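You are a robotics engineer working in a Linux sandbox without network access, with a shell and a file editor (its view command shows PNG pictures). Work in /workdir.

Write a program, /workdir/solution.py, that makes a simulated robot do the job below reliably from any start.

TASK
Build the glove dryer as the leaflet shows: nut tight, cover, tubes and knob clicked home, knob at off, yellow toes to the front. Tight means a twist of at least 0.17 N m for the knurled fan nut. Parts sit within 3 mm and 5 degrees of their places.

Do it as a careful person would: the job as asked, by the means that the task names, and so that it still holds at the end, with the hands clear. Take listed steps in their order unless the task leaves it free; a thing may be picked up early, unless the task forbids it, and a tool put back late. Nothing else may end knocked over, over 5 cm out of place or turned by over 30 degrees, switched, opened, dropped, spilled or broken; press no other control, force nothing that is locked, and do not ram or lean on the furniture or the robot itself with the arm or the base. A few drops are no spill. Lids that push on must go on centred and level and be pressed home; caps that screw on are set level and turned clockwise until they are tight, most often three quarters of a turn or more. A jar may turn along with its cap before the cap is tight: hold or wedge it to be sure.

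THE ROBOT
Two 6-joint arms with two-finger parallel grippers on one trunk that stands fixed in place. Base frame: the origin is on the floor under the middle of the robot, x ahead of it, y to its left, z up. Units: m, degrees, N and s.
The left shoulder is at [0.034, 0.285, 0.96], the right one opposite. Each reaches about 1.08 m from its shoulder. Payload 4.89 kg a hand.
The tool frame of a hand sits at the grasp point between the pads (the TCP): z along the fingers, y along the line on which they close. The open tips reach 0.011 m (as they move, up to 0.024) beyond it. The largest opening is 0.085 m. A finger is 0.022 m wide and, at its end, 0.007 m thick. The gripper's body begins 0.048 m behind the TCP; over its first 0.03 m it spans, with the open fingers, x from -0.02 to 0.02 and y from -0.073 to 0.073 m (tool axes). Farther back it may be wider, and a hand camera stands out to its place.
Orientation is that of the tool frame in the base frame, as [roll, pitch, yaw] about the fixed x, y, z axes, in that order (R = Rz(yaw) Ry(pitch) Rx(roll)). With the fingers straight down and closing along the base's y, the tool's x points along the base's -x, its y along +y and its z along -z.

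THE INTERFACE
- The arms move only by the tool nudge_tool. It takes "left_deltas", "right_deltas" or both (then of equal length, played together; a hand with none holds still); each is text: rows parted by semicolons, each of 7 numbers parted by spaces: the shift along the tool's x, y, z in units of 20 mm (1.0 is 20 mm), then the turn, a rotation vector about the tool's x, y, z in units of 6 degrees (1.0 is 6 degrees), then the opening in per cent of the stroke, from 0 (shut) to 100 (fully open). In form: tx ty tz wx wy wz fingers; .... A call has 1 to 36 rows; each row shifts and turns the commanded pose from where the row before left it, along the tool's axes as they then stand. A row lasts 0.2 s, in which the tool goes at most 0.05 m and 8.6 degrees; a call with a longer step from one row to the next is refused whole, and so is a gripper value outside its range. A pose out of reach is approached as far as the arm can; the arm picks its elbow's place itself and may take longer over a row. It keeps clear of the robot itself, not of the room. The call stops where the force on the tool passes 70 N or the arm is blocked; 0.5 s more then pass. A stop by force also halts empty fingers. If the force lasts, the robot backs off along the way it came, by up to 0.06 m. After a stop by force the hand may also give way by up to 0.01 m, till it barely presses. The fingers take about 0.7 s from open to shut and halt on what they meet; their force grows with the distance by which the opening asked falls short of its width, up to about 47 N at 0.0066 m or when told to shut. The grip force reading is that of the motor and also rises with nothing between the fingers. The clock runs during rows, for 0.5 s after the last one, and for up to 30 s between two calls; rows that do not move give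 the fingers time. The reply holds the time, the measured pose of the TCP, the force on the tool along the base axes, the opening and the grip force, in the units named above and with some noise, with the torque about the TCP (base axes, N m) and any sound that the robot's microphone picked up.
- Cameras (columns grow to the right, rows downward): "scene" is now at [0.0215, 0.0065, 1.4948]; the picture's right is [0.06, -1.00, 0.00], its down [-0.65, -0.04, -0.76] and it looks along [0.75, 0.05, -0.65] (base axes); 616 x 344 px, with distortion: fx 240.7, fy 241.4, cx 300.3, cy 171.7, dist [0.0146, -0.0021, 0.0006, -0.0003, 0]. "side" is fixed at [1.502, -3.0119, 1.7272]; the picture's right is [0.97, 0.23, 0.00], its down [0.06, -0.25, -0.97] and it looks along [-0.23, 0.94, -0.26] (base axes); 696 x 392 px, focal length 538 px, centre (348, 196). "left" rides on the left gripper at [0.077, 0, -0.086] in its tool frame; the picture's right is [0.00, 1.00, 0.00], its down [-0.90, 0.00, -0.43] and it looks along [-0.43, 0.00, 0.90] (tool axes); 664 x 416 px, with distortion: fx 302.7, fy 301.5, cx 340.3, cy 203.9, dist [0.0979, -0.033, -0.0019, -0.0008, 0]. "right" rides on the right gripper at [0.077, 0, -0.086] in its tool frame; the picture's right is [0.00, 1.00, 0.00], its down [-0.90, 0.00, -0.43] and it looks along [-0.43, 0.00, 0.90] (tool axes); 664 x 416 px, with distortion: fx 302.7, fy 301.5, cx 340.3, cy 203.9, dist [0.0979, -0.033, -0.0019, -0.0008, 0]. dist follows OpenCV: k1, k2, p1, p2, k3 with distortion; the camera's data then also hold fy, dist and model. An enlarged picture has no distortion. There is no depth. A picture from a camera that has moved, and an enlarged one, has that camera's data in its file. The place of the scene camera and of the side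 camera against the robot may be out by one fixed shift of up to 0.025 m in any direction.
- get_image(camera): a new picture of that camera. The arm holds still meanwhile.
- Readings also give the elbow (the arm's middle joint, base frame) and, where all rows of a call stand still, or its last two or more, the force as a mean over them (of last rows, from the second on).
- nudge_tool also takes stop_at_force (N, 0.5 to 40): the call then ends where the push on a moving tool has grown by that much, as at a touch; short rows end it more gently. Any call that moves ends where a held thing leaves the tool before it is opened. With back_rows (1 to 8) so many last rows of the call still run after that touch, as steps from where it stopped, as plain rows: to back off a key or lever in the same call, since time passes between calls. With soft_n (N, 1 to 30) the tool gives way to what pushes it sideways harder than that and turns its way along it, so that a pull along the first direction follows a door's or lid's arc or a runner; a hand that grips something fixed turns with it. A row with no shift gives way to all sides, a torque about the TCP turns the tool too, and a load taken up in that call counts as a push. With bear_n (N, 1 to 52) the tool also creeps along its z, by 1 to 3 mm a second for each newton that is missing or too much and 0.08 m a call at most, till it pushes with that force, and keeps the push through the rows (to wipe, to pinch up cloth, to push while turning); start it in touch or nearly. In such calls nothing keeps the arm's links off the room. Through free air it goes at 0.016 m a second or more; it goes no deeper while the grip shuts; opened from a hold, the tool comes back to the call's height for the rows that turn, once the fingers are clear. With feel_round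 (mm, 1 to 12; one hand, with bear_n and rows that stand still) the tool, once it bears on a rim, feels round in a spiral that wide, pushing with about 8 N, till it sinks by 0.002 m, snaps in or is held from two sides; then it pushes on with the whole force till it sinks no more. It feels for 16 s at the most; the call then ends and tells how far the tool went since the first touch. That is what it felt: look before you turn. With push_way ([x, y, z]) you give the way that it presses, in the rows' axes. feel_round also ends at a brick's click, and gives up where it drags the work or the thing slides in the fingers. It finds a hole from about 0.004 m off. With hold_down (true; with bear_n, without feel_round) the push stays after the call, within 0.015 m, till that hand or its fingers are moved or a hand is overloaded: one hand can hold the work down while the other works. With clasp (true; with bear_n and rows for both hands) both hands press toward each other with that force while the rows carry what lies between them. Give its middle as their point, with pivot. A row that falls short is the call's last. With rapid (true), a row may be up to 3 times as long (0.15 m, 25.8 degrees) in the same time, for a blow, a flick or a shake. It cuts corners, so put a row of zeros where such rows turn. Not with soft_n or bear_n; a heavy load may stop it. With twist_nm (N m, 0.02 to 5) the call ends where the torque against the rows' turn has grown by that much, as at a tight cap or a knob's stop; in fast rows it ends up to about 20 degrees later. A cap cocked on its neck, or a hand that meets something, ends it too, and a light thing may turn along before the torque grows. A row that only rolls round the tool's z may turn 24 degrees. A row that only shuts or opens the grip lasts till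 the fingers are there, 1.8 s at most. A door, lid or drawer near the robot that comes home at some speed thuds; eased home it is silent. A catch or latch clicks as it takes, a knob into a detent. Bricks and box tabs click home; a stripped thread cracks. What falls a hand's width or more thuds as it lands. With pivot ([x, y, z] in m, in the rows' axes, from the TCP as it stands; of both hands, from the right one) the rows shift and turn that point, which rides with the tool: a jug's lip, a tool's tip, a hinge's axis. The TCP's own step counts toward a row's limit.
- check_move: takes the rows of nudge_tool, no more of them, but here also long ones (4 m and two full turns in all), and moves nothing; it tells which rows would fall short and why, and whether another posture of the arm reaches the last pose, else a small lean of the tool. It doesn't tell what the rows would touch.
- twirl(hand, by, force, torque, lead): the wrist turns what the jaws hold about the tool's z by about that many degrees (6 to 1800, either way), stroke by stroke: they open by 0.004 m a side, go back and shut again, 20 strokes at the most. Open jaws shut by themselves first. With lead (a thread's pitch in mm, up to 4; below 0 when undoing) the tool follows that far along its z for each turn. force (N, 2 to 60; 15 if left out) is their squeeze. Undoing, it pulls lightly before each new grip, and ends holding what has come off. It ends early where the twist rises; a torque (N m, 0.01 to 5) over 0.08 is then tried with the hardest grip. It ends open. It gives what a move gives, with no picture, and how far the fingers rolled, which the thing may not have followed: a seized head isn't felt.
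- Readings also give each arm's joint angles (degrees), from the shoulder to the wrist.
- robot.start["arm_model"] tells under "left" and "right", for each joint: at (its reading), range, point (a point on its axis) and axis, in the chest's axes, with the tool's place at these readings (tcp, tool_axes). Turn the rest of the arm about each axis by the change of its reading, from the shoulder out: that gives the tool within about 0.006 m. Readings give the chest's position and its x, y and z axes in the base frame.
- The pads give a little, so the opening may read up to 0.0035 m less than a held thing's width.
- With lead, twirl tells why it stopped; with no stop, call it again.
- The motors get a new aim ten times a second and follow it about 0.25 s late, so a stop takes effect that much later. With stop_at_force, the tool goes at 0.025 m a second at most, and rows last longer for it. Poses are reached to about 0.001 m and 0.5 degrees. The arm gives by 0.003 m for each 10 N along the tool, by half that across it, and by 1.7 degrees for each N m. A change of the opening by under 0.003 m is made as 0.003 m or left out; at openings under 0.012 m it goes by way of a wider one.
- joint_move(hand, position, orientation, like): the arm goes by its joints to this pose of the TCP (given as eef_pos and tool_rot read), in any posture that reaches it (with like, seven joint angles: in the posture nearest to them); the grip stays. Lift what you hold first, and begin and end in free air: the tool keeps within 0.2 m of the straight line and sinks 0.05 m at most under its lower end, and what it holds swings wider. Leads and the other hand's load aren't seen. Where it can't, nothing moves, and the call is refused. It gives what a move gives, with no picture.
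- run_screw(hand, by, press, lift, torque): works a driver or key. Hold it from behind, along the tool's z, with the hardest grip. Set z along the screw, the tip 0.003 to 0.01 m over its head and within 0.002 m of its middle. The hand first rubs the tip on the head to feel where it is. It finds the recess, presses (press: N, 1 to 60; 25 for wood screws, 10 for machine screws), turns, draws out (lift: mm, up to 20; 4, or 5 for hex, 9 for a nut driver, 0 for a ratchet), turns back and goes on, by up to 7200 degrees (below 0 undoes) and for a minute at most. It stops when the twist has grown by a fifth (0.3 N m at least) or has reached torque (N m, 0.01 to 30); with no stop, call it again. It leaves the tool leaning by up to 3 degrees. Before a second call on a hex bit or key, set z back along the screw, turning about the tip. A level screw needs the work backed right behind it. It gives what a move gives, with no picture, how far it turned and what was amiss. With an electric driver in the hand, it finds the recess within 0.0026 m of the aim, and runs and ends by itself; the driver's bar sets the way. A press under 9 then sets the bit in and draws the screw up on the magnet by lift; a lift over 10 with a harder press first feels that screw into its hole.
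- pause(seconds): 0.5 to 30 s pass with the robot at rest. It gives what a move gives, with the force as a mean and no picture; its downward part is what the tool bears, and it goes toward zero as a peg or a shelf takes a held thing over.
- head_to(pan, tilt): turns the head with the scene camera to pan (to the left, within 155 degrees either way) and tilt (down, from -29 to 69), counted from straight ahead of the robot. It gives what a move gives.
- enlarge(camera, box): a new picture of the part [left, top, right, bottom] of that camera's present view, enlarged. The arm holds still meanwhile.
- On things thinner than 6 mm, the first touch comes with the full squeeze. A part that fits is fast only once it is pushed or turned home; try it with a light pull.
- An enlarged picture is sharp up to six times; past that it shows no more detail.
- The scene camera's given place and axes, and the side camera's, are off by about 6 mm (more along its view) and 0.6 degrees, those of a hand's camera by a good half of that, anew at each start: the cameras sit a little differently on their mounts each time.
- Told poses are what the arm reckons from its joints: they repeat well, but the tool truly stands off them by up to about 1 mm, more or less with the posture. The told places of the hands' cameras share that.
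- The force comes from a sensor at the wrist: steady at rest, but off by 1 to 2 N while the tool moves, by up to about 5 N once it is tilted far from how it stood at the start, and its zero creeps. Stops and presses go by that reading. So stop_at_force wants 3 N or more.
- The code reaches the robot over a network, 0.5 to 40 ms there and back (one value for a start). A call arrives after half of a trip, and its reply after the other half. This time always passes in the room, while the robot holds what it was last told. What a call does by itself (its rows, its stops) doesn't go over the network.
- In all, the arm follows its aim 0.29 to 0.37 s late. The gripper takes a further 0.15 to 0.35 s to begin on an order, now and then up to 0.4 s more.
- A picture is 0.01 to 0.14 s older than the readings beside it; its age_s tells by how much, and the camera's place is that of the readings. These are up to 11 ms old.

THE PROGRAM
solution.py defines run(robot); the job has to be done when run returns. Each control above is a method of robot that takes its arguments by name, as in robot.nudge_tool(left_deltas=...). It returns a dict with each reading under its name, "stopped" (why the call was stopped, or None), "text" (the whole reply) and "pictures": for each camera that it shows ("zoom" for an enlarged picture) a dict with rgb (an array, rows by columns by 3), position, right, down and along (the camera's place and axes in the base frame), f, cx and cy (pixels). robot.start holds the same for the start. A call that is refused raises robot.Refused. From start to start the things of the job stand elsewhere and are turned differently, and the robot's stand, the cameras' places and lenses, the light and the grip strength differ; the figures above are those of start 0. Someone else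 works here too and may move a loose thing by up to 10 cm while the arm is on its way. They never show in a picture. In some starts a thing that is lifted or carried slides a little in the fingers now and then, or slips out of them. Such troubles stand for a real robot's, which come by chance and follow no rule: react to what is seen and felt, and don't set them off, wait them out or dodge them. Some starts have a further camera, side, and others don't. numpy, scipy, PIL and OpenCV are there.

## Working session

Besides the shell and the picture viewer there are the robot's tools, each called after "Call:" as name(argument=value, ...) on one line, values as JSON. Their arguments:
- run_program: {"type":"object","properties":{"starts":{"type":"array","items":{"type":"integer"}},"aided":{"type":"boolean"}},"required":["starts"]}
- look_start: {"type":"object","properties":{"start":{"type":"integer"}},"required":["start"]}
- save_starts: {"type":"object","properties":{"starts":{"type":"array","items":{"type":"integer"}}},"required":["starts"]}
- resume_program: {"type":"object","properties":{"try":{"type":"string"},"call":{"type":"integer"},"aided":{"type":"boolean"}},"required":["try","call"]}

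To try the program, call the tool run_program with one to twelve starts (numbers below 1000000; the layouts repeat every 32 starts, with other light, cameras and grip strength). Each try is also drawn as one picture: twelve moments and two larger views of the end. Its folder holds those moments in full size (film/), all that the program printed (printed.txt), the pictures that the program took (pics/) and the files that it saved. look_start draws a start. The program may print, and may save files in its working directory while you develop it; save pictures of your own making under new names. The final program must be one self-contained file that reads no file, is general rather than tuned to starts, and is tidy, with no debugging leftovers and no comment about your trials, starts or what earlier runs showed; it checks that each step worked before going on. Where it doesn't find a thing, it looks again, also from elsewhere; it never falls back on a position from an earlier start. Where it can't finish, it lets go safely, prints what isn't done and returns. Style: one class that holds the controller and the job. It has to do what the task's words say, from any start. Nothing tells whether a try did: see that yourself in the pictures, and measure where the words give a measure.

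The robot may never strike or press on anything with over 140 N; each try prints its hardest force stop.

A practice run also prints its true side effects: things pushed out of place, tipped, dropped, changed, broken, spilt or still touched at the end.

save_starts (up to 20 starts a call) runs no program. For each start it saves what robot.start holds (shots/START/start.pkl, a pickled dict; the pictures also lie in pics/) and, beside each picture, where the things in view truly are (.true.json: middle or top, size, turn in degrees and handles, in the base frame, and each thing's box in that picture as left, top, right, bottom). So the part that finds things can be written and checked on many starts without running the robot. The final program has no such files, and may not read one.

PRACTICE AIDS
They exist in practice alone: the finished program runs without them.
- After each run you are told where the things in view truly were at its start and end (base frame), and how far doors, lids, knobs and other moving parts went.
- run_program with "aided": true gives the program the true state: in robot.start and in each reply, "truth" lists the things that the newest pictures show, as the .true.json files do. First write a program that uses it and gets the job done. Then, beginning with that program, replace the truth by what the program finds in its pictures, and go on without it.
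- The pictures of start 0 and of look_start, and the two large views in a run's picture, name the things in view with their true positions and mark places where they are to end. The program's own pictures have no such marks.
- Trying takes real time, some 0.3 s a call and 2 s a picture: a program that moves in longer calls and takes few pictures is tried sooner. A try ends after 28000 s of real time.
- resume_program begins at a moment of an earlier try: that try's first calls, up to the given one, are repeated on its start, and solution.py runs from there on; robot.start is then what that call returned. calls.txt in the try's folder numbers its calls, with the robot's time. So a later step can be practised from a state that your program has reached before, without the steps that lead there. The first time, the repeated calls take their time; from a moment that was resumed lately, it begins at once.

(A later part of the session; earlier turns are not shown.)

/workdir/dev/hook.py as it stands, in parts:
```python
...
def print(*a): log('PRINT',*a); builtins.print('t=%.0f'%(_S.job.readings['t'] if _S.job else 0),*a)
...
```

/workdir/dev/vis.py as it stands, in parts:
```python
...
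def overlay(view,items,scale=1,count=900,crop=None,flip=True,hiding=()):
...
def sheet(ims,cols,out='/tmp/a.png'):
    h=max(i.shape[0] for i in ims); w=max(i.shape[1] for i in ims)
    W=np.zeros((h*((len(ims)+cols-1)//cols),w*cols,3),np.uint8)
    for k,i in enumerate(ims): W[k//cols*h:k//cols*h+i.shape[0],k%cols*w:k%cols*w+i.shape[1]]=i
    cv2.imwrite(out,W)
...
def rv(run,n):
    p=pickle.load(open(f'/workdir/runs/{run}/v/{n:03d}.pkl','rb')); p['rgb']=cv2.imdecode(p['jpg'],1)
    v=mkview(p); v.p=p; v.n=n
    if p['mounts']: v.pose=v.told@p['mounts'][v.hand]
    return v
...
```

```bash
cd /workdir && cat src/d_find.py
```

```text
# --------------------------------------------------------------------------------------
# Finding parts in pictures
# --------------------------------------------------------------------------------------

TABLE_GUESS = 0.74
CELL, LAYER = 4 * MM, 8 * MM
GRID_CORNER, GRID_SIZE = np.array([0.3, -0.7]), (250, 350)


def ramp(values, zero, one):
    return np.clip((values - zero) / (one - zero), 0, 1)


def colour_maps(rgb):
    """How well each pixel suits each paint (0 to 255), judged against the wood of the table."""
    hue, _, value = cv2.split(cv2.cvtColor(rgb.astype(np.float32), cv2.COLOR_RGB2HSV))
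    depth = (value - rgb.min(-1)) / (value + 25)
    woody = (np.abs(hue - 38) < 14) & (depth > 0.17) & (depth < 0.6) & (value > 130)
    wood = [np.median(channel[woody]) for channel in (hue, depth, value)] if woody.mean() > 0.08 else [38, 0.35, 200]

    def hues(middle, half):
        return ramp(np.abs(wrap(hue - middle)), half + 3, half - 3)

    vivid = ramp(depth - wood[1], 0.1, 0.25)
    green = hues(130, 55) * ramp(depth, 0.05, 0.11)
    blue = hues(212, 23) * ramp(depth, 0.15, 0.3)
    plain = ramp(depth / wood[1], 0.8, 0.45) * (1 - green)
    maps = dict(green=green, blue=blue, plain=plain,
                purple=hues(292, 42) * ramp(depth, 0.1, 0.2),
                orange=hues(wood[0] - 19, 18) * vivid,
                yellow=np.maximum(hues(wood[0] + 15, 20) * vivid, hues(wood[0] + 22, 12) * ramp(depth, 0.12, 0.25)),
                red=hues(0, 16) * ramp(depth, 0.1, 0.3),
                dark=ramp(value / wood[2], 0.6, 0.4) * ramp(depth, 0.5, 0.3) * (1 - green),
                wood=hues(wood[0], 14) * (1 - plain) * (1 - vivid) * ramp(value / wood[2], 0.3, 0.5))
    return {paint: (255 * suits).astype(np.uint8) for paint, suits in maps.items()}


def make_view(picture, hand, tool, opening):
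    """A hand camera's picture, prepared for fitting. Its pose is the told one until it is calibrated."""
    told = shift(*picture["position"])
    told[:3, :3] = Rotation.from_matrix(np.stack([picture[axis] for axis in ("right", "down", "along")], -1)).as_matrix()
    rgb = np.ascontiguousarray(picture["rgb"])
    pyramid = {1: cv2.GaussianBlur(rgb, (0, 0), 0.6), 2: cv2.pyrDown(rgb)}
    for step in (4, 8):
        pyramid[step] = cv2.pyrDown(pyramid[step // 2])
    return Record(hand=hand, tool=tool, told=told, pose=told, pyramid=pyramid, colours=colour_maps(pyramid[2]),
                  focal=picture["f"], centre=np.array([picture["cx"], picture["cy"]]) - 0.5,
                  size=np.array(rgb.shape[1::-1]), fingers=apply(inverse(told) @ tool, finger_screens(opening)))


def screens_in(view, things):
    """The triangles that the fingers and these things (mesh, pose) turn toward a camera."""
    posed = [(mesh, inverse(view.pose) @ pose) for mesh, pose in things]
    return np.concatenate([view.fingers] + [apply(pose, mesh.triangles[facing(mesh, pose)]) for mesh, pose in posed])


def paint_match(mesh, pose, sightings):
    """How well the colours in the pictures suit the mesh's paints, each paint counting alike."""
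    suits = {}
    for sighting in sightings:
        view, place = sighting.view, inverse(sighting.view.pose) @ pose
        front = facing(mesh, place)
        walls = np.concatenate([apply(place, mesh.triangles[front]), sighting.screens])
        for paint in set(mesh.paints[front]) & set(view.colours):
            points = apply(place, surface_points(mesh, np.flatnonzero(front & (mesh.paints == paint)), 40)[0])
            pixels = project(view, points)
            pixels = pixels[in_sight(view, pixels) & ~covered(points, walls)]
            if len(pixels):
                suits.setdefault(paint, []).extend(sample(view.colours[paint], pixels / 2) / 255)
    return np.mean([np.mean(values) for values in suits.values()]) if suits else 0.0


def locate(mesh, pose, views, spread, steps, hiding=(), frame=None, count=160):
    """Refine a mesh's pose. spread is its doubt along and about the frame's axes (mm, degrees) and in size (%)."""
    centre = shift(*mesh.centre)
    frame = shift(*(pose @ centre)[:3, 3]) if frame is None else frame

    def pose_at(values):
        return frame @ twist(values) @ inverse(frame) @ pose

    def sighting(view):
        seen_from = inverse(view.pose)
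        return Record(mesh=mesh, view=view, screens=screens_in(view, hiding), place=lambda values: (
            seen_from @ pose_at(values) @ centre @ np.diag([1 + values[6]] * 3 + [1]) @ inverse(centre)))

    sightings = [sighting(view) for view in views]
    result = fit(sightings, np.maximum(spread, 0.01) * [MM, MM, MM, 1, 1, 1, 0.01], steps, count)
    result.pose = pose_at(result.values)
    result.match = paint_match(mesh, result.pose, sightings)
    result.score = result.support * (0.3 + 0.7 * result.match)
    return result


def turn_to_mark(pose, views):
    """The knob's pose turned so that its red mark lies where the pictures show it."""
    poses = pose @ turn("z", np.arange(0, 360, 6))
    mark = np.array([(0, along, 16) for along in (5, 7, 9, 11)]) * MM
    redness = sum(sample(view.colours["red"], project(view, apply(inverse(view.pose) @ poses, mark)) / 2).sum(1)
                  for view in views)
    return poses[np.argmax(redness + np.roll(redness, 1) + np.roll(redness, -1))] if redness.max() > 200 else pose


def best_views(views, mesh, pose, count):
    """The views that show most of a mesh, and show it largest."""
    def worth(view):
        points = apply(inverse(view.pose) @ pose, mesh.corners[::7])
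        share = in_sight(view, project(view, points)).mean()
        return (share > 0.3) * share ** 2 * view.focal / norm(points).mean()

    return [view for view in sorted(views, key=worth, reverse=True)[:count] if worth(view) > 0]


def seen_from_above(view, paint, height):
    """A colour map laid on the grid at that height, and which cells the picture covers."""
    grid = inverse(view.pose) @ shift(*GRID_CORNER, height)
    lens = np.array([[view.focal, 0, view.centre[0]], [0, view.focal, view.centre[1]], [0, 0, 2]])
    warp = lens @ np.stack([grid[:3, 0] * CELL, grid[:3, 1] * CELL, grid[:3, 3]], -1)
    both = cv2.merge([view.colours[paint], np.full_like(view.colours[paint], 255)])
    laid = cv2.warpPerspective(both, warp, GRID_SIZE, flags=cv2.INTER_LINEAR | cv2.WARP_INVERSE_MAP)
    xs, ys = (np.arange(size, dtype=np.float32) for size in GRID_SIZE)
    ahead = (warp[2, 0] * xs + warp[2, 2]) + (warp[2, 1] * ys)[:, None] > 0
    return laid[..., 0] * ahead / np.float32(255), laid[..., 1] * ahead / np.float32(255)


def colour_layer(views, paint, height):
    """For each cell at that height, the share of the views that show this paint there."""
    suits, seen = np.zeros((2, *GRID_SIZE[::-1]), np.float32)
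    for view in views:
        more_suits, more_seen = seen_from_above(view, paint, height)
        suits += more_suits
        seen += more_seen
    return suits / (seen + 0.4)


def likely_poses(part_kind, rest, top, count):
    """Poses on a level top at which the part's surface has its colour and the air round it has not."""
    mesh = part_kind.mesh
    corners = apply(rest.pose, mesh.corners)
    span = int((norm(corners[:, :2]).max() + 10 * MM) / CELL)
    heights = np.arange(LAYER / 2, corners[:, 2].max() + 10 * MM, LAYER)
    z, y, x = np.meshgrid(heights, *[np.arange(-span, span + 1) * CELL] * 2, indexing="ij")
    shown = (mesh.paints == part_kind.colour) & (mesh.normals @ rest.pose[2, :3] > -0.3)
    points, normals = surface_points(mesh, np.flatnonzero(shown), 3000)
    yaws = np.arange(0, rest.period or 1, 15)
    scores = []
    for yaw in yaws:
        pose = turn("z", yaw) @ rest.pose
        cells = np.floor(apply(pose, points - 2 * MM * normals) / [CELL, CELL, LAYER] + [span + 0.5, span + 0.5, 0])
        weights = np.zeros(x.shape, np.float32)
        np.add.at(weights, tuple(np.maximum(cells.T[::-1], 0).astype(int)), 1 / len(points))
        around = np.abs(distance_to(lumps_at(pose, part_kind.lumps), np.stack([x, y, z], -1)) - 7 * MM) < 4 * MM
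        weights -= around / around.sum()
        scores.append(sum(cv2.filter2D(top.layer(part_kind.colour, level), -1, kernel)
                          for level, kernel in enumerate(weights)))
    best, best_yaw = np.max(scores, 0) * top.free, yaws[np.argmax(scores, 0)]
    rows, columns = np.nonzero((best >= cv2.dilate(best, np.ones((9, 9)))) & (best > max(0.06, 0.35 * best.max())))
    return [shift(*GRID_CORNER + CELL * np.array([columns[k], rows[k]]), top.height)
            @ turn("z", best_yaw[rows[k], columns[k]]) @ rest.pose
            for k in np.argsort(-best[rows, columns])[:count]]


def level_top(views, height, paint, free=True):
    """A level top of that paint, with the colours seen in the layers over it and the cells where a part may rest."""
    layer = functools.lru_cache(40)(lambda colour, level: colour_layer(views, colour, height + (level + 0.5) * LAYER))
    return Record(height=height, layer=layer, free=free, bare=colour_layer(views, paint, height))


def find_base(views, dryer):
    """The base, with what is built onto it so far, in the views of a survey; None if it is not seen."""
    rest, table = Record(pose=np.eye(4), period=180), level_top(views, TABLE_GUESS, "wood")
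    fits = [locate(dryer, pose @ turn("z", yaw), best_views(views, BASE.mesh, pose, 10),
                   [10, 10, 3, 0, 0, 5, 0], (8, 8, 4, 4, 2, 2), count=300)
            for pose in likely_poses(BASE, rest, table, 1) for yaw in (0, 180)]
    best = max(fits, key=lambda result: result.support, default=None)
    return best if best and best.support > 0.25 else None


def calibrate(views, base):
    """The base's pose, and how each hand's camera sits on its mount, from many views of the base."""
    def base_at(values):
        return base @ twist(np.r_[values[:3], 0, 0, values[3]])

    def mount_at(values, hand):
        return twist(values[4 + 6 * HANDS.index(hand):][:6])

    sightings = [Record(mesh=BASE.mesh, view=view, screens=view.fingers,
                        place=lambda values, view=view: inverse(view.told @ mount_at(values, view.hand)) @ base_at(values))
                 for view in views]
    result = fit(sightings, [5 * MM] * 3 + [2] + ([3 * MM] * 3 + [0.4] * 3) * 2, (8, 4, 2, 2, 1, 1), 400)
    return base_at(result.values), {hand: mount_at(result.values, hand) for hand in HANDS}


def cell_values(grid, points):
    """What a map of the table holds under these points."""
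    columns, rows = np.moveaxis(np.rint((points[..., :2] - GRID_CORNER) / CELL).astype(int), -1, 0)
    return grid[np.clip(rows, 0, GRID_SIZE[1] - 1), np.clip(columns, 0, GRID_SIZE[0] - 1)]


def fence(points, margin):
    """Evenly spaced points on a line that runs round these flat points at that distance."""
    ways = turn("z", np.arange(0, 361, 15))[:, :2, 0]
    posts = points[np.argmax(points @ ways.T, 0)] + margin * ways
    along = np.r_[0, np.cumsum(norm(np.diff(posts, axis=0)))]
    return np.stack([np.interp(np.linspace(0, along[-1], 60), along, posts[:, k]) for k in (0, 1)], -1)


def stands_out(part_kind, pose, views):
    """The share of what lies just outside a part's outline that has another colour than the part."""
    alike = [1.0]
    for view in views:
        pixels = fence(project(view, apply(inverse(view.pose) @ pose, part_kind.mesh.corners)), 5)
        alike.extend(sample(view.colours[part_kind.colour], pixels / 2)[in_sight(view, pixels)] / 255)
    return 1 - np.mean(alike)


def loose(part_kind, pose, wobble=0, lift=0.014):
    """A loose part. wobble is the doubt about its lean (degrees), lift how far it has to rise to be free."""
    return Record(kind=part_kind, pose=pose, wobble=wobble, lift=lift, score=0.0)


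def doubt_about(part):
    """The spread for locating a loose part near where it is believed to be."""
    turns = part.kind.period or 10 < lean(part.pose) < 170
    return [3, 3, part.wobble / 2, part.wobble, part.wobble, 6 * bool(turns), 1.5]


def find_parts(views, places, dryer, known):
    """A loose part for each of these places. Those known are looked for where they were, the others anywhere.

    Without known parts, only the ways in which parts are laid out on the table are tried.
    """
    found, missing = [], [place.kind for place in places]

    def accept(candidates):
        for part in sorted(candidates, key=lambda part: -part.score * (1.15 if part.kind is LONG_TUBE else 1)):
            index = next((k for k, other in enumerate(missing) if other is part.kind), None)
            if part.score > 0.25 and index is not None and not any(overlap(part, other) for other in found):
                found.append(part)
                del missing[index]

    accept(examine(part, views, dryer) for part in known)
    height = dryer.pose[2, 3]
    over_table, over_deck = (distance_to(dryer.lumps, grid_points(height + up * MM)) for up in (10, DECK + 10))
    tops = [level_top(views, height, "wood", over_table > 5 * MM)]
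    if known and missing:
        tops.append(level_top(views, height + DECK * MM, "green", (over_table < 0) & (over_deck > 3 * MM)))
    guesses = []
    for part_kind in {entry.name: entry for entry in missing}.values():
        rests = part_kind.rests if known or part_kind in (SHORT_TUBE, LONG_TUBE) else part_kind.rests[:1]
        for top, rest in itertools.product(tops, rests):
            for pose in likely_poses(part_kind, rest, top, 30):
                ground = cell_values(top.bare, fence(apply(pose, part_kind.mesh.corners)[:, :2], 12 * MM))
                trust = ramp(np.mean(ground > 0.2), 0.25, 0.65) if top is tops[0] else 0.9
                guesses.append((loose(part_kind, pose, rest.wobble), trust * (1 if rest is rests[0] else 0.95)))
        guesses += [(loose(part_kind, dryer.pose @ place.pose @ shift(0, 0, up), 4, place.travel + 0.012), 0.95)
                    for place in places if known and place.kind is part_kind for up in (0, place.travel)]
    accept(examine(part, views, dryer, trust) for part, trust in guesses
           if trust > 0.4 and not any(overlap(part, other) for other in found))
    return found


def examine(part, views, dryer, trust=1.0):
    """A part fitted to the views of a survey, near a pose at which it may rest."""
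    part_kind, pose, mesh, hiding = part.kind, part.pose, part.kind.mesh, [(dryer.mesh, dryer.pose)]
    views, starts = best_views(views, mesh, pose, 6), [pose]
    if part_kind is BOOT and not 10 < lean(pose) < 170:
        starts = pose @ turn("z", np.arange(0, 360, 30))
    elif mesh.centre[2] > 35 * MM and 45 < lean(pose) < 135 and stands_out(part_kind, pose, views) > 0.5:
        starts = pose @ shift(0, 0, np.arange(-24, 25, 12) * MM)
    spread = np.multiply(doubt_about(part), [1.3] * 6 + [0])
    result = max((locate(mesh, start, views, spread, (2, 2), hiding, count=80) for start in starts),
                 key=lambda result: result.score * stands_out(part_kind, result.pose, views))
    if result.match > 0.2:
        pose = turn_to_mark(result.pose, views) if part_kind is KNOB else result.pose
        result = locate(mesh, pose, views, doubt_about(part), (1, 1), hiding, count=80)
    found = loose(part_kind, result.pose, part.wobble, part.lift)
    found.score = result.score * trust * min(1.0, result.seen / 60) * ramp(stands_out(part_kind, result.pose, views), 0.2, 0.9)
    return found


def find_in_hand(part_kind, pose, view):
    """A held part, which may have slid down or swung round between the pads."""
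    pinch = view.tool @ shift(0, 0, 0.015)
    across = unit(np.cross(pinch[:3, 1], UP))
    frame = pinch.copy()
    frame[:3, :3] = np.stack([across, np.cross(UP, across), UP], -1)
    yaw = 3 if part_kind is KNOB else 0.3

    def best_of(starts, spread):
        fits = [locate(part_kind.mesh, turn_to_mark(start, [view]) if part_kind is KNOB else start, [view],
                       spread, (2, 2, 1, 1), frame=frame, count=200) for start in starts]
        return max(fits, key=lambda result: result.score)

    firm = best_of([pose], [1.2, 0.4, 0, 0.3, 0.3, yaw, 3])
    slides = shift(0, 0, -np.arange(0, min(0.04, 1.6 * part_kind.mesh.centre[2]), 0.006)) @ pose
    slid = best_of(slides, [0.7, 0.4, 3, 0.3, 2, yaw, 3])
    if slid.score < 0.4:
        swings = pinch @ turn("y", [-40, -30, -20, -10, 10, 20, 30, 40]) @ inverse(pinch)
        swung = best_of((swings[:, None] @ slides[::2]).reshape(-1, 4, 4), [3, 0.4, 3, 0.3, 4, yaw, 1])
        slid = max(slid, swung, key=lambda result: result.score)
    change = inverse(frame) @ slid.pose @ inverse(pose) @ frame
    return slid if (change[2, 3] < -3 * MM or lean(change) > 3.5) and slid.score > firm.score - 0.03 else firm


def find_at_place(place, dryer, views):
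    """A part at its place on the dryer or above it, with how far it is off (m), leans and is turned (degrees)."""
    mesh, pose = place.kind.mesh, dryer.pose @ place.pose
    starts = pose @ shift(0, 0, np.arange(0, place.travel + 0.004, 0.006))
    if place.kind is KNOB:
        starts = [turn_to_mark(start, views) for start in starts]
    spread = [0.8, 0.8, 3, 1, 1, 5 * bool(place.kind.period), 3]
    best = max((locate(mesh, start, views, spread, (2, 2, 1, 1), [(dryer.mesh, dryer.pose)], count=200) for start in starts),
               key=lambda result: result.score)
    miss = inverse(pose) @ best.pose
    best.off, best.leans, best.turned = norm(apply(miss, [mesh.centre])[0] - mesh.centre), lean(miss), heading(miss[:3, 0])
    return best


def overlap(first, second):
    def reaches_into(part, other):
        core = (part.kind.mesh.corners + part.kind.mesh.centre) / 2
        return distance_to(lumps_at(other.pose, other.kind.lumps), apply(part.pose, core)).min() < 0

    return reaches_into(first, second) or reaches_into(second, first)


def grid_points(height):
    rows, columns = np.indices(GRID_SIZE[::-1])
    return np.stack([*(GRID_CORNER + CELL * np.stack([columns, rows], -1)).transpose(2, 0, 1), 0 * rows + height], -1)


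def distance_map(region):
    """The distance from each cell to a region of cells; below zero inside it."""
    inside, outside = (cv2.distanceTransform(cells.astype(np.uint8), cv2.DIST_L2, 5) for cells in (region, ~region))
    return np.clip((outside - inside) * CELL, -1, 1)


def largest_patch(cells):
    count, labels, facts, _ = cv2.connectedComponentsWithStats(cells.astype(np.uint8))
    return labels == 1 + np.argmax(facts[1:, cv2.CC_STAT_AREA]) if count > 1 else cells


def wide_patches(cells, width):
    return cv2.morphologyEx(cells.astype(np.uint8), cv2.MORPH_OPEN, np.ones((width, width))) > 0


def hull_of(cells):
    return cv2.fillConvexPoly(np.zeros(cells.shape, np.uint8), cv2.convexHull(np.argwhere(cells)[:, ::-1]), 1) > 0


def map_table(views, height, known):
    """Distances to the table's edge, to low things that are not among the known lumps, and to the leaflet."""
    wood, above = colour_layer(views, "wood", height), colour_layer(views, "wood", height + 0.04)
    gaps = distance_to(known, grid_points(height + 0.008))
    surely_top, maybe_top = (hull_of(largest_patch(wide_patches(cv2.blur(wood, (3, 3)) > share, 5)) | (gaps < -0.004))
                             for share in (0.7, 0.45))
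    strange = gaps > 0.02
    hidden = wide_patches(strange & (cv2.blur(wood, (5, 5)) < 0.3), 11)
    leaflet = hidden & (distance_map(largest_patch(wide_patches(hidden & maybe_top, 7))) < 0.15)
    return Record(height=height, edge=distance_map(~surely_top), leaflet=distance_map(leaflet),
                  clutter=distance_map(wide_patches(strange & maybe_top & (above < 0.25), 2)))
```

```bash
cd /workdir && cat dev/hook.py dev/mk.sh dev/lg.sh dev/vis.py dev/t_job.py dev/t_plan.py; ls runs
```

```text
# ===== development hook (not part of the final program) =====
import builtins, os, pickle, time, traceback
np.set_printoptions(suppress=True,linewidth=200,precision=4)
_log=open('log.txt','a',buffering=1); os.makedirs('v',exist_ok=True)
_S=Record(n=0,calls=0,job=None,truth=None,depth=0,last=None)
def log(*a): builtins.print('  '*_S.depth+' '.join(str(x) for x in a),file=_log)
def print(*a): log('PRINT',*a); builtins.print('t=%.0f'%(_S.job.readings['t'] if _S.job else 0),*a)
_NAMES={'glove dryer base':'base','knurled fan nut':'fan nut','air filter':'filter','fan cover':'cover','timer knob':'knob','scent cartridge':'cartridge','seal collar':'collar','short air tube':'short tube','long air tube':'long tube'}
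def _vs(kind,pose):
    if not _S.truth: return ''
    c=apply(pose,[kind.mesh.centre])[0]; m=[t for t in _S.truth if _NAMES.get(t['name'],t['name'])==kind.name and 'centre' in t]
    if not m: return 'truth-'
    t=min(m,key=lambda t:norm(c-t['centre'])); d=(c-t['centre'])*1e3
    return 'truth-' if norm(d)>70 else 'est-true %s yaw %.1f'%(d.round(1),wrap(heading(pose[:3,0])-t.get('yaw',0),kind.period or 1e-3))
def _fmt(x):
    if isinstance(x,np.ndarray) and x.shape==(4,4): return '<%.4f %.4f %.4f l%.0f h%.0f>'%(*x[:3,3],lean(x),heading(x[:3,0]))
    if isinstance(x,Record):
        if hasattr(x,'grip') and hasattr(x,'end'): return 'MOVE(%s %s %s tool%s w%.0f -> %s tool%s cost %.1f %s)'%(x.part.kind.name,x.hand,_fmt(x.start),_fmt(x.start@x.grip.pose),x.grip.width*1e3,_fmt(x.end),_fmt(x.end@x.grip.pose),x.cost,'site' if x.place else 'table')
        if hasattr(x,'support'): return 'fit(sup %.2f match %.2f seen %d vals %s%s)'%(x.support,getattr(x,'match',0),x.seen,(x.values[:7]*[1e3,1e3,1e3,1,1,1,100]).round(1),' off %.1f lean %.1f turned %.1f'%(x.off*1e3,x.leans,x.turned) if hasattr(x,'off') else '')
        if hasattr(x,'kind'): return '[%s %s]'%(x.kind.name,_fmt(x.pose))
        if hasattr(x,'pyramid'): return 'view%d'%x.n
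        if hasattr(x,'vias'): return 'route(room %.0f cost %.2f %s)'%(x.room*1e3,x.cost,' '.join(map(_fmt,x.vias)))
        return getattr(x,'name','R')
    if isinstance(x,(list,tuple)): return '[%s]'%' '.join(map(_fmt,x)) if len(x)<4 else '[%d]'%len(x)
    if isinstance(x,float): return '%.4g'%x
    return '.' if isinstance(x,np.ndarray) else str(x)
_make_view=make_view
def make_view(picture,hand,tool,opening):
    v=_make_view(picture,hand,tool,opening); v.n=_S.n; _S.n+=1; j=_S.job
    p={k:picture[k] for k in ('position','right','down','along','f','cx','cy')}
    p.update(jpg=cv2.imencode('.jpg',np.ascontiguousarray(picture['rgb']),[cv2.IMWRITE_JPEG_QUALITY,97,cv2.IMWRITE_JPEG_SAMPLING_FACTOR,cv2.IMWRITE_JPEG_SAMPLING_FACTOR_444])[1],hand=hand,tool=tool,width=opening,truth=_S.truth,mounts=j.mounts,base=j.base,filled=[p.filled for p in j.places],
             load=j.load and (j.load.kind.name,j.load.pose),parts=[(q.kind.name,q.pose) for q in j.parts])
    pickle.dump(p,open('v/%03d.pkl'%v.n,'wb')); return v
_call=GloveDryer.call
def call(self,control,**k):
    t=self.readings['t']; _S.calls+=1
    try: r=_call(self,control,**k)
    except Exception as e: log('#%d'%_S.calls,control,'RAISED',repr(e)[:300]); raise
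    if r.get('truth'): _S.truth=r['truth']
    if control=='enlarge': return r
    hs=[h for h in HANDS if h+'_deltas' in k or k.get('hand')==h]; o={a:b for a,b in k.items() if not a.endswith('deltas') and a not in('hand','push_way')}
    heard=[l for l in r['text'].splitlines() if l.startswith('heard')]
    log('#%d t%.0f+%.1f'%(_S.calls,r['t'],r['t']-t),'' if control=='nudge_tool' else control,' '.join('%s%s %s w%.1f/%.1f F%s'%(h[0].upper(),k.get(h+'_deltas','').count(';')+1,_fmt(self.tool(h)),self.width(h)*1e3,self.opening[h]*1e3,np.round(r[h+'_contact_force']).astype(int)) for h in hs),o or '',('STOP '+r['stopped'][:150]) if r['stopped'] else '',*heard)
    return r
GloveDryer.call=call
def _wrap(owner,name,enter=True,skip=0):
    f=getattr(owner,name,None) if owner else globals().get(name)
    if not f: return
    def g(*a,**k):
        d=name+'('+', '.join(map(_fmt,a[skip:]))+')'; t=time.process_time()
        if enter: log(d); _S.depth+=1
        try: r=f(*a,**k)
        except Exception as e:
            if enter: _S.depth-=1
            raise
        if enter: _S.depth-=1
        dt=time.process_time()-t
        if not enter: log(d,'=',_fmt(r),'cpu %.1f'%dt if dt>1 else '')
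        if name=='look_at_part': log('  now',_fmt(a[2]),_vs(a[2].kind,a[2].pose))
        if name=='find_in_hand': log('  ',_fmt(r.pose),'moved',(untwist(inverse(a[1])@r.pose)*[1e3,1e3,1e3,1,1,1]).round(1),_vs(a[0],r.pose))
        if name=='find_at_place': log('  ',_fmt(r.pose),_vs(a[0].kind,r.pose))
        if name=='refit_base' and r: log('  ',_fmt(r.pose),_vs(BASE,r.pose))
        if name=='take_stock':
            j=a[0]; log('base',_fmt(j.base),_vs(BASE,j.base),'parts',len(j.parts)); [log('  ',_fmt(p),'%.2f'%getattr(p,'score',0),_vs(p.kind,p.pose)) for p in j.parts]
        if name=='next_move':
            j=a[0]; pickle.dump(dict(base=j.base,table=j.table if _S.last is not j.table else None,filled=[p.filled for p in j.places],parts=[(q.kind.name,q.pose) for q in j.parts]),open('v/state%04d.pkl'%_S.calls,'wb')); _S.last=j.table
        return r
    if owner: setattr(owner,name,g)
    else: globals()[name]=g
for _n in 'survey take_stock park pick bring_over let_go set_down install insert tighten press_home check free_hands look_at_part inspect turn_in_place push_aside'.split(): _wrap(GloveDryer,_n,True,1)
for _n in 'next_move'.split(): _wrap(GloveDryer,_n,False,1)
_wrap(None,'find_in_hand',False,9); _wrap(None,'find_at_place',False,9); _wrap(None,'plan_route',False,9)
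_locate=locate
def locate(*a,**k):
    import sys
    r=_locate(*a,**k)
    n=sys._getframe(1).f_code.co_name
    if n in('look_at_part','refit_base'): log('see' if n[0]=='l' else 'base',_fmt(a[2]),_fmt(r),_vs(BASE,r.pose) if n[0]=='r' else '')
    return r
_sweep=GloveDryer.sweep
def sweep(self):
    if self.sweeps>=MAX_SWEEPS: raise Stuck('DEV: enough sweeps')
    return _sweep(self)
GloveDryer.sweep=sweep; MAX_SWEEPS=5
_insert=GloveDryer.insert
def insert(self,place,goal):
    r=_insert(self,place,goal); log('SEAT',place.kind.name,r,'miss',((self.tool(self.load.hand)-goal)[:3,3]*1e3).round(1),'tilt %.0f'%(180-lean(goal)),'click',self.clicked); return r
GloveDryer.insert=insert
def run(robot):
    j=_S.job=GloveDryer(robot); _S.truth=robot.start.get('truth'); t=time.time()
    try: j.build()
    except Exception: log(traceback.format_exc()); builtins.print(traceback.format_exc()[-600:])
    import resource
    print('calls %d views %d cpu %.0f real %.0f MB %.0f'%(_S.calls,_S.n,time.process_time(),time.time()-t,resource.getrusage(0).ru_maxrss/1024))
#!/bin/bash
# mk.sh       -> solution.py with the logging hook;   mk.sh final -> the plain program
cd /workdir; if [ "$1" = final ]; then cat src/[a-f]_*.py > solution.py; else cat src/[a-f]_*.py dev/hook.py $1 > solution.py; fi
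python3 -m py_compile solution.py && wc -l solution.py
#!/bin/bash
# lg.sh RUN_START FROMCALL TOCALL : compact log between two call numbers
awk -v a=$2 -v b=$3 '{ if (match($0,/#[0-9]+ /)) n=substr($0,RSTART+1,RLENGTH-2)+0; if (n>=a && n<=b) print }' /workdir/runs/$1/log.txt | grep -v "plan_route\|^ *park(\|^pick(\|^ *look_at_part\|^ *bring_over\|^ *let_go" | sed -e "s/stopped in row [0-9]* ([a-z]* hand): //; s/the force on the tool changed by.*/touch/; s/{'stop_at_force': \([0-9.]*\)}/g\1/; s/\([ <]\)\(-\?\)0\.\([0-9]\)/\1\2.\3/g; s/  */ /g; s/^ //; s/^next_move(.*) = //; s/^refit_base(.*) = /base /" | cut -c1-${4:-170}
import pickle,json,sys,time,glob
import os
os.environ['OMP_NUM_THREADS']='1'; os.environ['OPENBLAS_NUM_THREADS']='1'
for _f in sorted(glob.glob('/workdir/src/[a-f]_*.py')): exec(compile(open(_f).read(),_f,'exec'))
np.set_printoptions(suppress=True,linewidth=170,precision=4)
def mkview(p):
    v=make_view(p,p['hand'],p['tool'],p['width']); v.tag=p.get('tag'); v.width=p['width']; v.truth=p.get('truth'); v.rgb=v.pyramid[1]
    if 'pose' in p: v.pose=p['pose']
    return v
def loadviews(d): return [mkview(p) for p in pickle.load(open(f'/workdir/runs/{d}/views.pkl','rb'))]
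def overlay(view,items,scale=1,count=900,crop=None,flip=True,hiding=()):
    im=cv2.resize(np.ascontiguousarray(view.rgb[...,::-1]),None,fx=scale,fy=scale,interpolation=cv2.INTER_CUBIC)
    allp=[]
    for mesh,pose in items:
        T=inverse(view.pose)@pose
        if apply(T,mesh.corners)[:,2].max()<0.02: continue
        p,n=outline(mesh,T,view,count,screens_in(view,hiding))
        px=(project(view,apply(T,p))+0.5)*scale-0.5; allp.append(px)
        for u,v in np.rint(px).astype(int): im[v,u]=(255,0,255)
    if crop:
        c=np.vstack(allp[:1]) if allp and len(allp[0]) else np.array([view.size*scale/2]); c=(c.min(0)+c.max(0))/2; im=cv2.getRectSubPix(im,crop,(float(int(c[0]))+.5,float(int(c[1]))+.5))
    return np.ascontiguousarray(im[::-1,::-1]) if flip else im
def label(im,t): cv2.putText(im,t,(2,13),0,.45,(255,255,255),3); cv2.putText(im,t,(2,13),0,.45,(0,0,0),1); return im
def sheet(ims,cols,out='/tmp/a.png'):
    h=max(i.shape[0] for i in ims); w=max(i.shape[1] for i in ims)
    W=np.zeros((h*((len(ims)+cols-1)//cols),w*cols,3),np.uint8)
    for k,i in enumerate(ims): W[k//cols*h:k//cols*h+i.shape[0],k%cols*w:k%cols*w+i.shape[1]]=i
    cv2.imwrite(out,W)
def truth(s):
    th={}
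    for f in glob.glob(f'/workdir/shots/{s%32}/pics/*.true.json'):
        for t in json.load(open(f))['things']: th[(t['name'],tuple(t['centre']))]=t
    return list(th.values())
NAMES={'glove dryer base':BASE,'fan':FAN,'knurled fan nut':NUT,'air filter':FILTER,'fan cover':COVER,'timer knob':KNOB,'scent cartridge':CARTRIDGE,'seal collar':COLLAR,'short air tube':SHORT_TUBE,'long air tube':LONG_TUBE,'glove nozzle':GLOVE,'boot nozzle':BOOT}
WANTED=[s.kind for st in leaflet_steps() for s in st]
K={k.name:k for k in WANTED}
def rv(run,n):
    p=pickle.load(open(f'/workdir/runs/{run}/v/{n:03d}.pkl','rb')); p['rgb']=cv2.imdecode(p['jpg'],1)
    v=mkview(p); v.p=p; v.n=n
    if p['mounts']: v.pose=v.told@p['mounts'][v.hand]
    return v
def crop_at(v,pt,size=(300,240),scale=1,items=(),hiding=()):
    im=overlay(v,items,scale,flip=False,hiding=hiding); c=(project(v,apply(inverse(v.pose),[pt]))[0]+.5)*scale
    return np.ascontiguousarray(cv2.getRectSubPix(im,size,(float(int(c[0]))+.5,float(int(c[1]))+.5))[::-1,::-1])
exec(open('/workdir/dev/t_plan.py').read().rsplit("if __name__",1)[0])
def job(B,P,T,filled=()):
    j=GloveDryer.__new__(GloveDryer); j.steps=leaflet_steps(); j.places=[p for st in j.steps for p in st]; j.base=B; j.table=T; j.load=None; j.built=BASE.mesh
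    j.parts=P
    for p,f in zip(j.places,filled): p.filled=f
    return j
def settle_on(B,k,p):
    p=p.copy(); p[2,3]+=B[2,3]-apply(p,k.mesh.corners)[:,2].min(); return loose(k,p)
def loadany(a):
    if '_' not in a:
        B,P,T=load(int(a)); return B,[settle_on(B,p.kind,p.pose) for p in P],T
    d=pickle.load(open(sorted(glob.glob('/workdir/runs/%s/v/state*.pkl'%a))[0],'rb')); return d['base'],[loose(K[n],p) for n,p in d['parts']],d['table']
def dry(s,B,P,T,routes=True,filled=(),only=None):
    j=job(B,P,T,filled)
    aim={h:as_right_arm(h,PARKED) for h in HANDS}; out=[]; t=time.process_time(); n=0
    for step in j.steps:
        for _ in range(16):
            if all(p.filled for p in step): break
            try: m=j.next_move(step)
            except Setback as e:
                pl=j.most_hemmed_in([q for q in step if not q.filled]); c=[p for p in j.parts if p.kind is pl.kind]
                out.append('\n  FAIL %s site %.1f %s\n'%(pl.kind.name,site_options(j.scene(),pl,B).costs.min(),[(apply(p.pose,[p.kind.mesh.centre])[0,:2].round(2),round(heading(p.pose[:3,2 if 80<lean(p.pose)<100 else 0])),round(options(j.scene(p),p.kind,p.pose[None]).costs.min(),1)) for p in c])); pl.filled=True
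                if c: j.forget(c[0])
                continue
            a,b=m.start@m.grip.pose,m.end@m.grip.pose; k=m.part.kind; back=shift(0,0,-m.grip.back); n+=1; rr=''
            sc=j.scene(m.part); ca=tool_costs(sc,m.hand,a[None],[m.grip],.014)[0]; cb=tool_costs(sc,m.hand,b[None],[m.grip],m.place.travel+.005 if m.place else .014)[0]
            if routes:
                r1=plan_route(j.scene(),m.hand,aim[m.hand],a@back,m.grip.width+PLAY,[]); cg=outer_points(k,inverse(m.grip.pose)); tr=m.place.travel if m.place else .004
                hv=raised(m.hand,b,b[2,3]+tr+.035); r2=plan_route(sc,m.hand,raised(m.hand,a,a[2,3]+.014),hv,m.grip.width,cg); r3=plan_route(sc,m.hand,hv,shift(0,0,tr+.004)@b,m.grip.width,cg)
                r4=plan_route(j.scene(m.part,filled=[m.place] if m.place else []),m.hand,b@back,as_right_arm(m.hand,PARKED),m.grip.width+PLAY,[])
                rr=''.join(' R%d:%.0f/%.1f'%(i,r.room*1e3,r.cost) for i,r in enumerate((r1,r2,r3,r4)) if r.room<.002 or r.cost>2.2)
                aim={h:as_right_arm(h,PARKED) for h in HANDS}; aim[m.hand]=b@back
            if not m.place or rr or max(ca,cb)>3 or m.grip.penalty>0: out.append('%s%s w%.0f %s%.0f:%.0f>%.0f:%.0f%s'%(k.name[-3:] if k is NUT else k.name[:4],'' if m.place else '~' if lean(m.end)<1 or lean(m.end)>179 else '_',m.grip.width*1e3,m.hand[0].upper(),180-lean(a),ca,180-lean(b),cb,rr))
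            j.forget(m.part)
            if m.place: m.place.filled=True
            else: j.parts.append(loose(k,m.end))
    print(s,'moves',n,'t %.0f'%(time.process_time()-t),', '.join(out),flush=True)
if __name__=='__main__':
    for s in sys.argv[1:]: dry(s,*loadany(s))
exec(open('/workdir/dev/vis.py').read())
K={k.name:k for k in WANTED}
def load(s):
    f='/workdir/dev/table%d.pkl'%s
    B,M,P=pickle.load(open('/workdir/dev/scene%d.pkl'%s,'rb')); P=[Record(kind=K[n],pose=p) for n,p in P]
    if not os.path.exists(f):
        V=[v for v in loadviews('012_start%d'%s) if v.tag=='survey']
        for v in V: v.pose=v.told@M[v.hand]
        pickle.dump(map_table(V,B[2,3],lumps_at(B,BASE.lumps)+[l for p in P for l in lumps_at(p.pose,p.kind.lumps)]),open(f,'wb'))
    return B,P,pickle.load(open(f,'rb'))
if __name__=='__main__':
  ims=[]
  for s in (128,129,130,132,133,135,142,146,147,157):
    B,P,T=load(s)
    im=np.stack([T.edge>0,T.clutter>0,T.leaflet>0],-1)*np.array([90,80,80]); im[distance_to([l for p in P for l in lumps_at(p.pose,p.kind.lumps)]+lumps_at(B,BASE.lumps),grid_points(.75))<0]=255
    sc=Record(table=T,lumps=[l for p in P for l in lumps_at(p.pose,p.kind.lumps)]+lumps_at(B,BASE.lumps))
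    for p in resting_places(sc,COLLAR): c=np.rint((p[:2,3]-GRID_CORNER)/CELL).astype(int); im[c[1]-1:c[1]+2,c[0]-1:c[0]+2]=(0,0,255)
    ims.append(im.transpose(1,0,2)[::-1,::-1].astype('u1'))
  sheet(ims,5)
003_start1
004_start0
005_start0
006_start0
007_start0
008_start0
008_start2
008_start29
008_start6
009_start0
010_start2
010_start34
010_start66
010_start98
011_start2
011_start34
011_start66
011_start98
012_start128
012_start129
012_start130
012_start132
012_start133
012_start135
012_start142
012_start146
012_start147
012_start157
013_start128
013_start129
014_start129
014_start132
014_start133
014_start142
014_start147
014_start157
```

```bash
cd /workdir && grep -n "PRINT\|SEAT" runs/014_start133/log.txt | cut -c1-200; grep -n "did not close" -B14 runs/014_start133/log.txt | cut -c1-220 | grep -v plan_route
```

```text
80:  SEAT fan True miss [-0.2 -0.1 -0.1] tilt 30 click False
120:  SEAT fan nut True miss [-0.8 -0.4  0.9] tilt 0 click False
154:  SEAT filter True miss [-0.3  0.6  0.4] tilt 10 click False
191:  SEAT cover True miss [-0.2  0.  -0. ] tilt 0 click True
230:  SEAT cartridge True miss [ 1.6  0.1 -0.1] tilt 10 click False
269:  SEAT knob True miss [-0.6  0.2  0.3] tilt 0 click True
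306:  SEAT collar True miss [-0.1  0.5 -1.1] tilt 20 click False
328:PRINT trying again: the fingers did not close on the collar as they should
371:PRINT trying again: the collar slipped out of the fingers
497:PRINT calls 387 views 193 cpu 48 real 919 MB 210
314-next_move([4]) = MOVE(collar right <0.6332 0.3902 0.7401 l0 h60> tool<0.6324 0.3890 0.7661 l160 h-120> w48 -> <0.9405 -0.2547 0.8011 l0 h42> tool<0.9394 -0.2556 0.8271 l160 h-138> cost 3.7 site) cpu 1.1
315-pick(MOVE(collar right <0.6332 0.3902 0.7401 l0 h60> tool<0.6324 0.3890 0.7661 l160 h-120> w48 -> <0.9405 -0.2547 0.8011 l0 h42> tool<0.9394 -0.2556 0.8271 l160 h-138> cost 3.7 site))
316-  park(left)
318-  #193 t450+2.4  R2 <0.9395 -0.0830 0.9584 l160 h57> w62.1/62.0 F[0 0 1]  
319-  #194 t455+5.3  R23 <0.6215 0.3713 0.9600 l160 h-120> w62.1/62.0 F[0 0 1]  
320-  #195 t456+1.4  R4 <0.6220 0.3714 0.8222 l160 h-120> w62.1/62.0 F[ 0 -1  1]  
321-  look_at_part(right, [collar <0.6332 0.3902 0.7401 l0 h60>])
322-    see [view61] fit(sup 0.69 match 0.67 seen 138 vals [-1.   0.7  0.   0.  -0.   0.   0.2]) 
323-    now [collar <0.6321 0.3909 0.7401 l0 h60>] est-true [0.1 0.9 0.1] yaw -0.0
324-  #197 t457+0.9  R1 <0.6233 0.3758 0.8113 l160 h-120> w62.1/62.0 F[ 0 -1  1]  
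325-  #198 t460+2.7  R10 <0.6310 0.3899 0.7657 l160 h-120> w62.1/62.0 F[0 0 2] {'stop_at_force': 6} 
326-  #199 t462+2.1  R1 <0.6310 0.3898 0.7662 l160 h-120> w54.4/44.5 F[ 0 -1  2]  STOP stopped in row 1 (right hand): the held thing left the tool; the commanded pose is now the measured one
327-  #200 t463+1.2  R1 <0.6310 0.3898 0.7662 l160 h-120> w62.1/62.0 F[1 0 2]  
328:PRINT trying again: the fingers did not close on the collar as they should
```

View /workdir/start0/pics/000_scene.png

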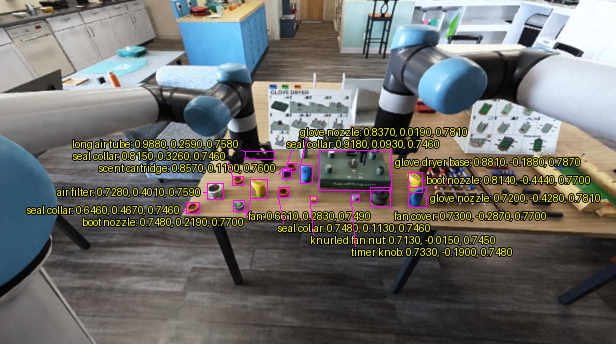

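```bash
cd /workdir && dev/lg.sh 014_start133 175 232 200; sed -n 355,375p runs/014_start133/log.txt | cut -c1-250
```

```text
#175 t421+3.3 R13 <.8351 .0902 .9584 l160 h90> w61.5/62.0 F[ 0 -1 1] 
#176 t422+0.8 R1 <.8358 .0889 .9595 l160 h90> w61.5/62.0 F[ 1 -1 1] 
#177 t424+1.6 R4 <.8364 .0894 .8223 l160 h90> w61.5/62.0 F[ 1 -1 1] 
see [view58] fit(sup .84 match .98 seen 131 vals [-1.4 .5 0. -0. -0. 0. .6]) 
now [collar <.8341 .1115 .7401 l0 h-90>] est-true [0.1 .5 .1] yaw .0
#179 t424+0.9 R1 <.8350 .0940 .8110 l160 h90> w61.5/62.0 F[ 1 -1 2] 
#180 t427+2.7 R10 <.8346 .1104 .7658 l160 h90> w61.5/62.0 F[0 0 2] g6 
#181 t428+1.2 R1 <.8347 .1104 .7661 l160 h90> w45.2/44.5 F[ 1 -1 2] 
#182 t430+1.3 R3 <.8346 .1101 .7797 l160 h90> w45.2/44.5 F[1 0 1] 
install([collar <-.0950 .0550 .0610 l0 h0>], <.9519 -.0649 .8011 l0 h-123>)
#183 t431+1.1 R2 <.8339 .1103 .8592 l160 h90> w45.2/44.5 F[1 0 1] 
#184 t432+1.6 R5 <.9515 -.0656 .8923 l160 h57> w45.2/44.5 F[0 0 1] 
find_in_hand() = fit(sup .70 match .73 seen 119 vals [ .4 0. 0. 0. -.1 -0. -.4]) 
<.9520 -.0649 .8663 l0 h-123> moved [ .4 0. 0. 0. -.1 -0. ] est-true [-0. .1 -.7] yaw .0
base [view59] fit(sup .66 match .62 seen 126 vals [-1.2 .1 0. 0. -0. -.1 0. ]) est-true [-0. .1 .1] yaw .0
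insert([collar <-.0950 .0550 .0610 l0 h0>], <.9504 -.0656 .8271 l160 h57>)
#186 t434+2.1 R1 <.9503 -.0657 .8614 l160 h57> w45.2/44.5 F[ 1 -1 1] g6 
#187 t438+3.4 R23 <.9509 -.0656 .8425 l160 h57> w47.6/44.5 F[ 0 -1 1] g4 STOP touch
#188 t442+4.2 R3 <.9503 -.0651 .8260 l160 h57> w47.6/44.5 F[ 0 -1 2] {'bear_n': 10, 'feel_round': 4} STOP it sank and bears again, or is held from two sides; the commanded pose is now the measured one
#189 t444+1.7 R5 <.9503 -.0651 .8260 l160 h57> w47.6/44.5 F[0 0 5] {'bear_n': 5.0} 
SEAT collar True miss [-0.1 .5 -1.1] tilt 20 click False
#190 t445+1.7 R1 <.9503 -.0651 .8260 l160 h57> w62.1/62.0 F[0 0 2] 
#191 t447+1.8 R6 <.9398 -.0831 .8805 l160 h57> w62.1/62.0 F[ 0 -1 1] 
check(right, [collar <-.0950 .0550 .0610 l0 h0>])
base [view60] fit(sup .64 match .64 seen 189 vals [-0.7 -.2 0. 0. -0. .1 0. ]) est-true [-0.8 -.1 .1] yaw .2
find_at_place() = fit(sup .96 match .90 seen 87 vals [-0.1 .2 .4 0. -0. -0. .9] off .4 lean .0 turned .0) 
<.9497 -.0647 .8015 l0 h-93> est-true [-1.3 .3 .5] yaw -.0
MOVE(collar right <.6332 .3902 .7401 l0 h60> tool<.6324 .3890 .7661 l160 h-120> w48 -> <.9405 -.2547 .8011 l0 h42> tool<.9394 -.2556 .8271 l160 h-138> cost 3.7 site) cpu 1.1
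#193 t450+2.4 R2 <.9395 -.0830 .9584 l160 h57> w62.1/62.0 F[0 0 1] 
#194 t455+5.3 R23 <.6215 .3713 .9600 l160 h-120> w62.1/62.0 F[0 0 1] 
#195 t456+1.4 R4 <.6220 .3714 .8222 l160 h-120> w62.1/62.0 F[ 0 -1 1] 
see [view61] fit(sup .69 match .67 seen 138 vals [-1. .7 0. 0. -0. 0. .2]) 
now [collar <.6321 .3909 .7401 l0 h60>] est-true [0.1 .9 .1] yaw -.0
#197 t457+0.9 R1 <.6233 .3758 .8113 l160 h-120> w62.1/62.0 F[ 0 -1 1] 
#198 t460+2.7 R10 <.6310 .3899 .7657 l160 h-120> w62.1/62.0 F[0 0 2] g6 
#199 t462+2.1 R1 <.6310 .3898 .7662 l160 h-120> w54.4/44.5 F[ 0 -1 2] STOP the held thing left the tool; the commanded pose is now the measured one
#200 t463+1.2 R1 <.6310 .3898 .7662 l160 h-120> w62.1/62.0 F[1 0 2] 
PRINT trying again: the fingers did not close on the collar as they should
free_hands()
#201 t465+1.7 R5 <.6225 .3749 .8127 l160 h-120> w62.1/62.0 F[0 0 1] 
survey()
#202 t470+4.9 R21 <.4241 -.4498 1.1215 l180 h-180> w62.1/62.0 F[1 1 0] 
#203 t471+0.8 R1 <.4202 -.4504 1.1203 l179 h180> w62.1/62.0 F[1 0 0] 
#204 t473+2.1 L7 <.5001 .1798 1.1189 l179 h179> w85.2/85.0 F[0 0 0] R7 <.4998 -.1802 1.1188 l179 h-179> w85.2/85.0 F[0 0 0] 
#209 t475+1.9 L5 <.6605 .1804 1.1190 l180 h-146> w85.2/85.0 F[0 1 0] R5 <.6609 -.1809 1.1185 l180 h146> w85.2/85.0 F[0 0 0] 
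#214 t476+1.8 L5 <.7799 .1804 1.1195 l175 h174> w85.2/85.0 F[0 0 0] R5 <.7798 -.1802 1.1188 l175 h-174> w85.2/85.0 F[0 0 0] 
#219 t478+1.9 L4 <.8305 .2003 1.1197 l158 h-166> w85.2/85.0 F[ 0 0 -1] R4 <.8301 -.2001 1.1193 l158 h166> w85.2/85.0 F[-1 0 0] 
#224 t480+1.9 L5 <.8303 .4203 1.1194 l162 h174> w85.2/85.0 F[0 0 0] R5 <.8300 -.4209 1.1201 l162 h-174> w85.2/85.0 F[0 0 0] 
#229 t482+2.2 L6 <.7404 .4399 1.1200 l180 h-146> w85.2/85.0 F[0 0 0] R6 <.7403 -.4403 1.1197 l180 h146> w85.2/85.0 F[0 0 0] 
     [short tube <0.9179 0.0996 0.7581 l90 h-174>] 0.60 truth-
     [boot nozzle <0.7115 0.1484 0.7401 l0 h51>] 0.58 est-true [ 1.1 -0.   0.2] yaw -0.2
     [long tube <0.8634 0.3036 0.7401 l0 h0>] 0.50 est-true [0.4 0.6 0.1] yaw 0.0
     [collar <0.6326 0.3908 0.7401 l0 h60>] 0.55 est-true [1.6 0.8 0.1] yaw -0.0
next_move([4]) = MOVE(collar right <0.6326 0.3908 0.7401 l0 h60> tool<0.6319 0.3896 0.7661 l160 h-120> w48 -> <0.9423 -0.2543 0.8011 l0 h42> tool<0.9412 -0.2553 0.8271 l160 h-138> cost 3.7 site) cpu 1.1
pick(MOVE(collar right <0.6326 0.3908 0.7401 l0 h60> tool<0.6319 0.3896 0.7661 l160 h-120> w48 -> <0.9423 -0.2543 0.8011 l0 h42> tool<0.9412 -0.2553 0.8271 l160 h-138> cost 3.7 site))
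  park(left)
  plan_route() = route(room 58 cost 0.91 ) 
  #244 t495+8.5  R20 <0.6209 0.3723 0.8226 l160 h-120> w62.1/62.0 F[ 0 -1  2]  
  look_at_part(right, [collar <0.6326 0.3908 0.7401 l0 h60>])
    see [view94] fit(sup 0.68 match 0.77 seen 139 vals [-1.6  0.5 -0.   0.  -0.   0.  -0. ]) 
    now [collar <0.6311 0.3913 0.7401 l0 h60>] est-true [0.1 1.3 0.1] yaw -0.0
  #246 t496+1.0  R1 <0.6217 0.3760 0.8104 l160 h-120> w62.1/62.0 F[0 0 1]  
  #247 t499+2.6  R10 <0.6305 0.3902 0.7656 l160 h-120> w62.1/62.0 F[ 0 -1  1] {'stop_at_force': 6} 
  #248 t500+1.3  R1 <0.6305 0.3901 0.7658 l160 h-120> w43.5/44.5 F[ 0 -1  2]  
  #249 t501+1.2  R3 <0.6304 0.3899 0.7792 l160 h-120> w43.5/44.5 F[0 0 0]  
PRINT trying again: the collar slipped out of the fingers
free_hands()
  #250 t503+1.7  R5 <0.6218 0.3754 0.8267 l160 h-120> w43.5/44.5 F[0 0 1]  
survey()
  park(left)
```

```bash
cd /workdir && cat > /tmp/t.py <<'E'
exec(open('/workdir/dev/vis.py').read())
ims=[]
for n in (58,61,94):
    v=rv('014_start133',n); print(v.size, v.p['truth'] and [(t['name'],t['centre']) for t in v.p['truth'] if 'collar' in t['name']])
    ims.append(cv2.resize(overlay(v,[]),None,fx=.75,fy=.75))
sheet(ims,2)
E
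python3 /tmp/t.py; ls runs/014_start133 runs/014_start133/film; sed -n 195,200p runs/014_start133/calls.txt | cut -c1-300;  sed -n 246,250p runs/014_start133/calls.txt | cut -c1-300
```

```text
[664 415] [('seal collar', [0.632, 0.39, 0.746]), ('seal collar', [0.834, 0.111, 0.746]), ('seal collar', [1.012, 0.161, 0.746]), ('seal collar', [0.909, 0.052, 0.746])]
[664 415] [('seal collar', [0.632, 0.39, 0.746]), ('seal collar', [0.951, -0.065, 0.807]), ('seal collar', [1.012, 0.161, 0.746]), ('seal collar', [0.909, 0.052, 0.746])]
[664 415] [('seal collar', [0.631, 0.39, 0.746]), ('seal collar', [0.951, -0.065, 0.807]), ('seal collar', [1.012, 0.161, 0.746]), ('seal collar', [0.909, 0.052, 0.746])]
runs/014_start133:
calls.txt
film
film.png
log.txt
pics
printed.txt
solution.py
v

runs/014_start133/film:
00_0s.png
01_22s.png
02_42s.png
03_77s.png
04_94s.png
05_115s.png
06_251s.png
07_323s.png
08_380s.png
09_445s.png
10_521s.png
11_599s.png
195 456.3 s nudge_tool
196 456.3 s enlarge
197 457.2 s nudge_tool
198 459.9 s nudge_tool
199 462.0 s nudge_tool
200 463.2 s nudge_tool
246 496.1 s nudge_tool
247 498.7 s nudge_tool
248 500.0 s nudge_tool
249 501.2 s nudge_tool
250 502.9 s nudge_tool
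```

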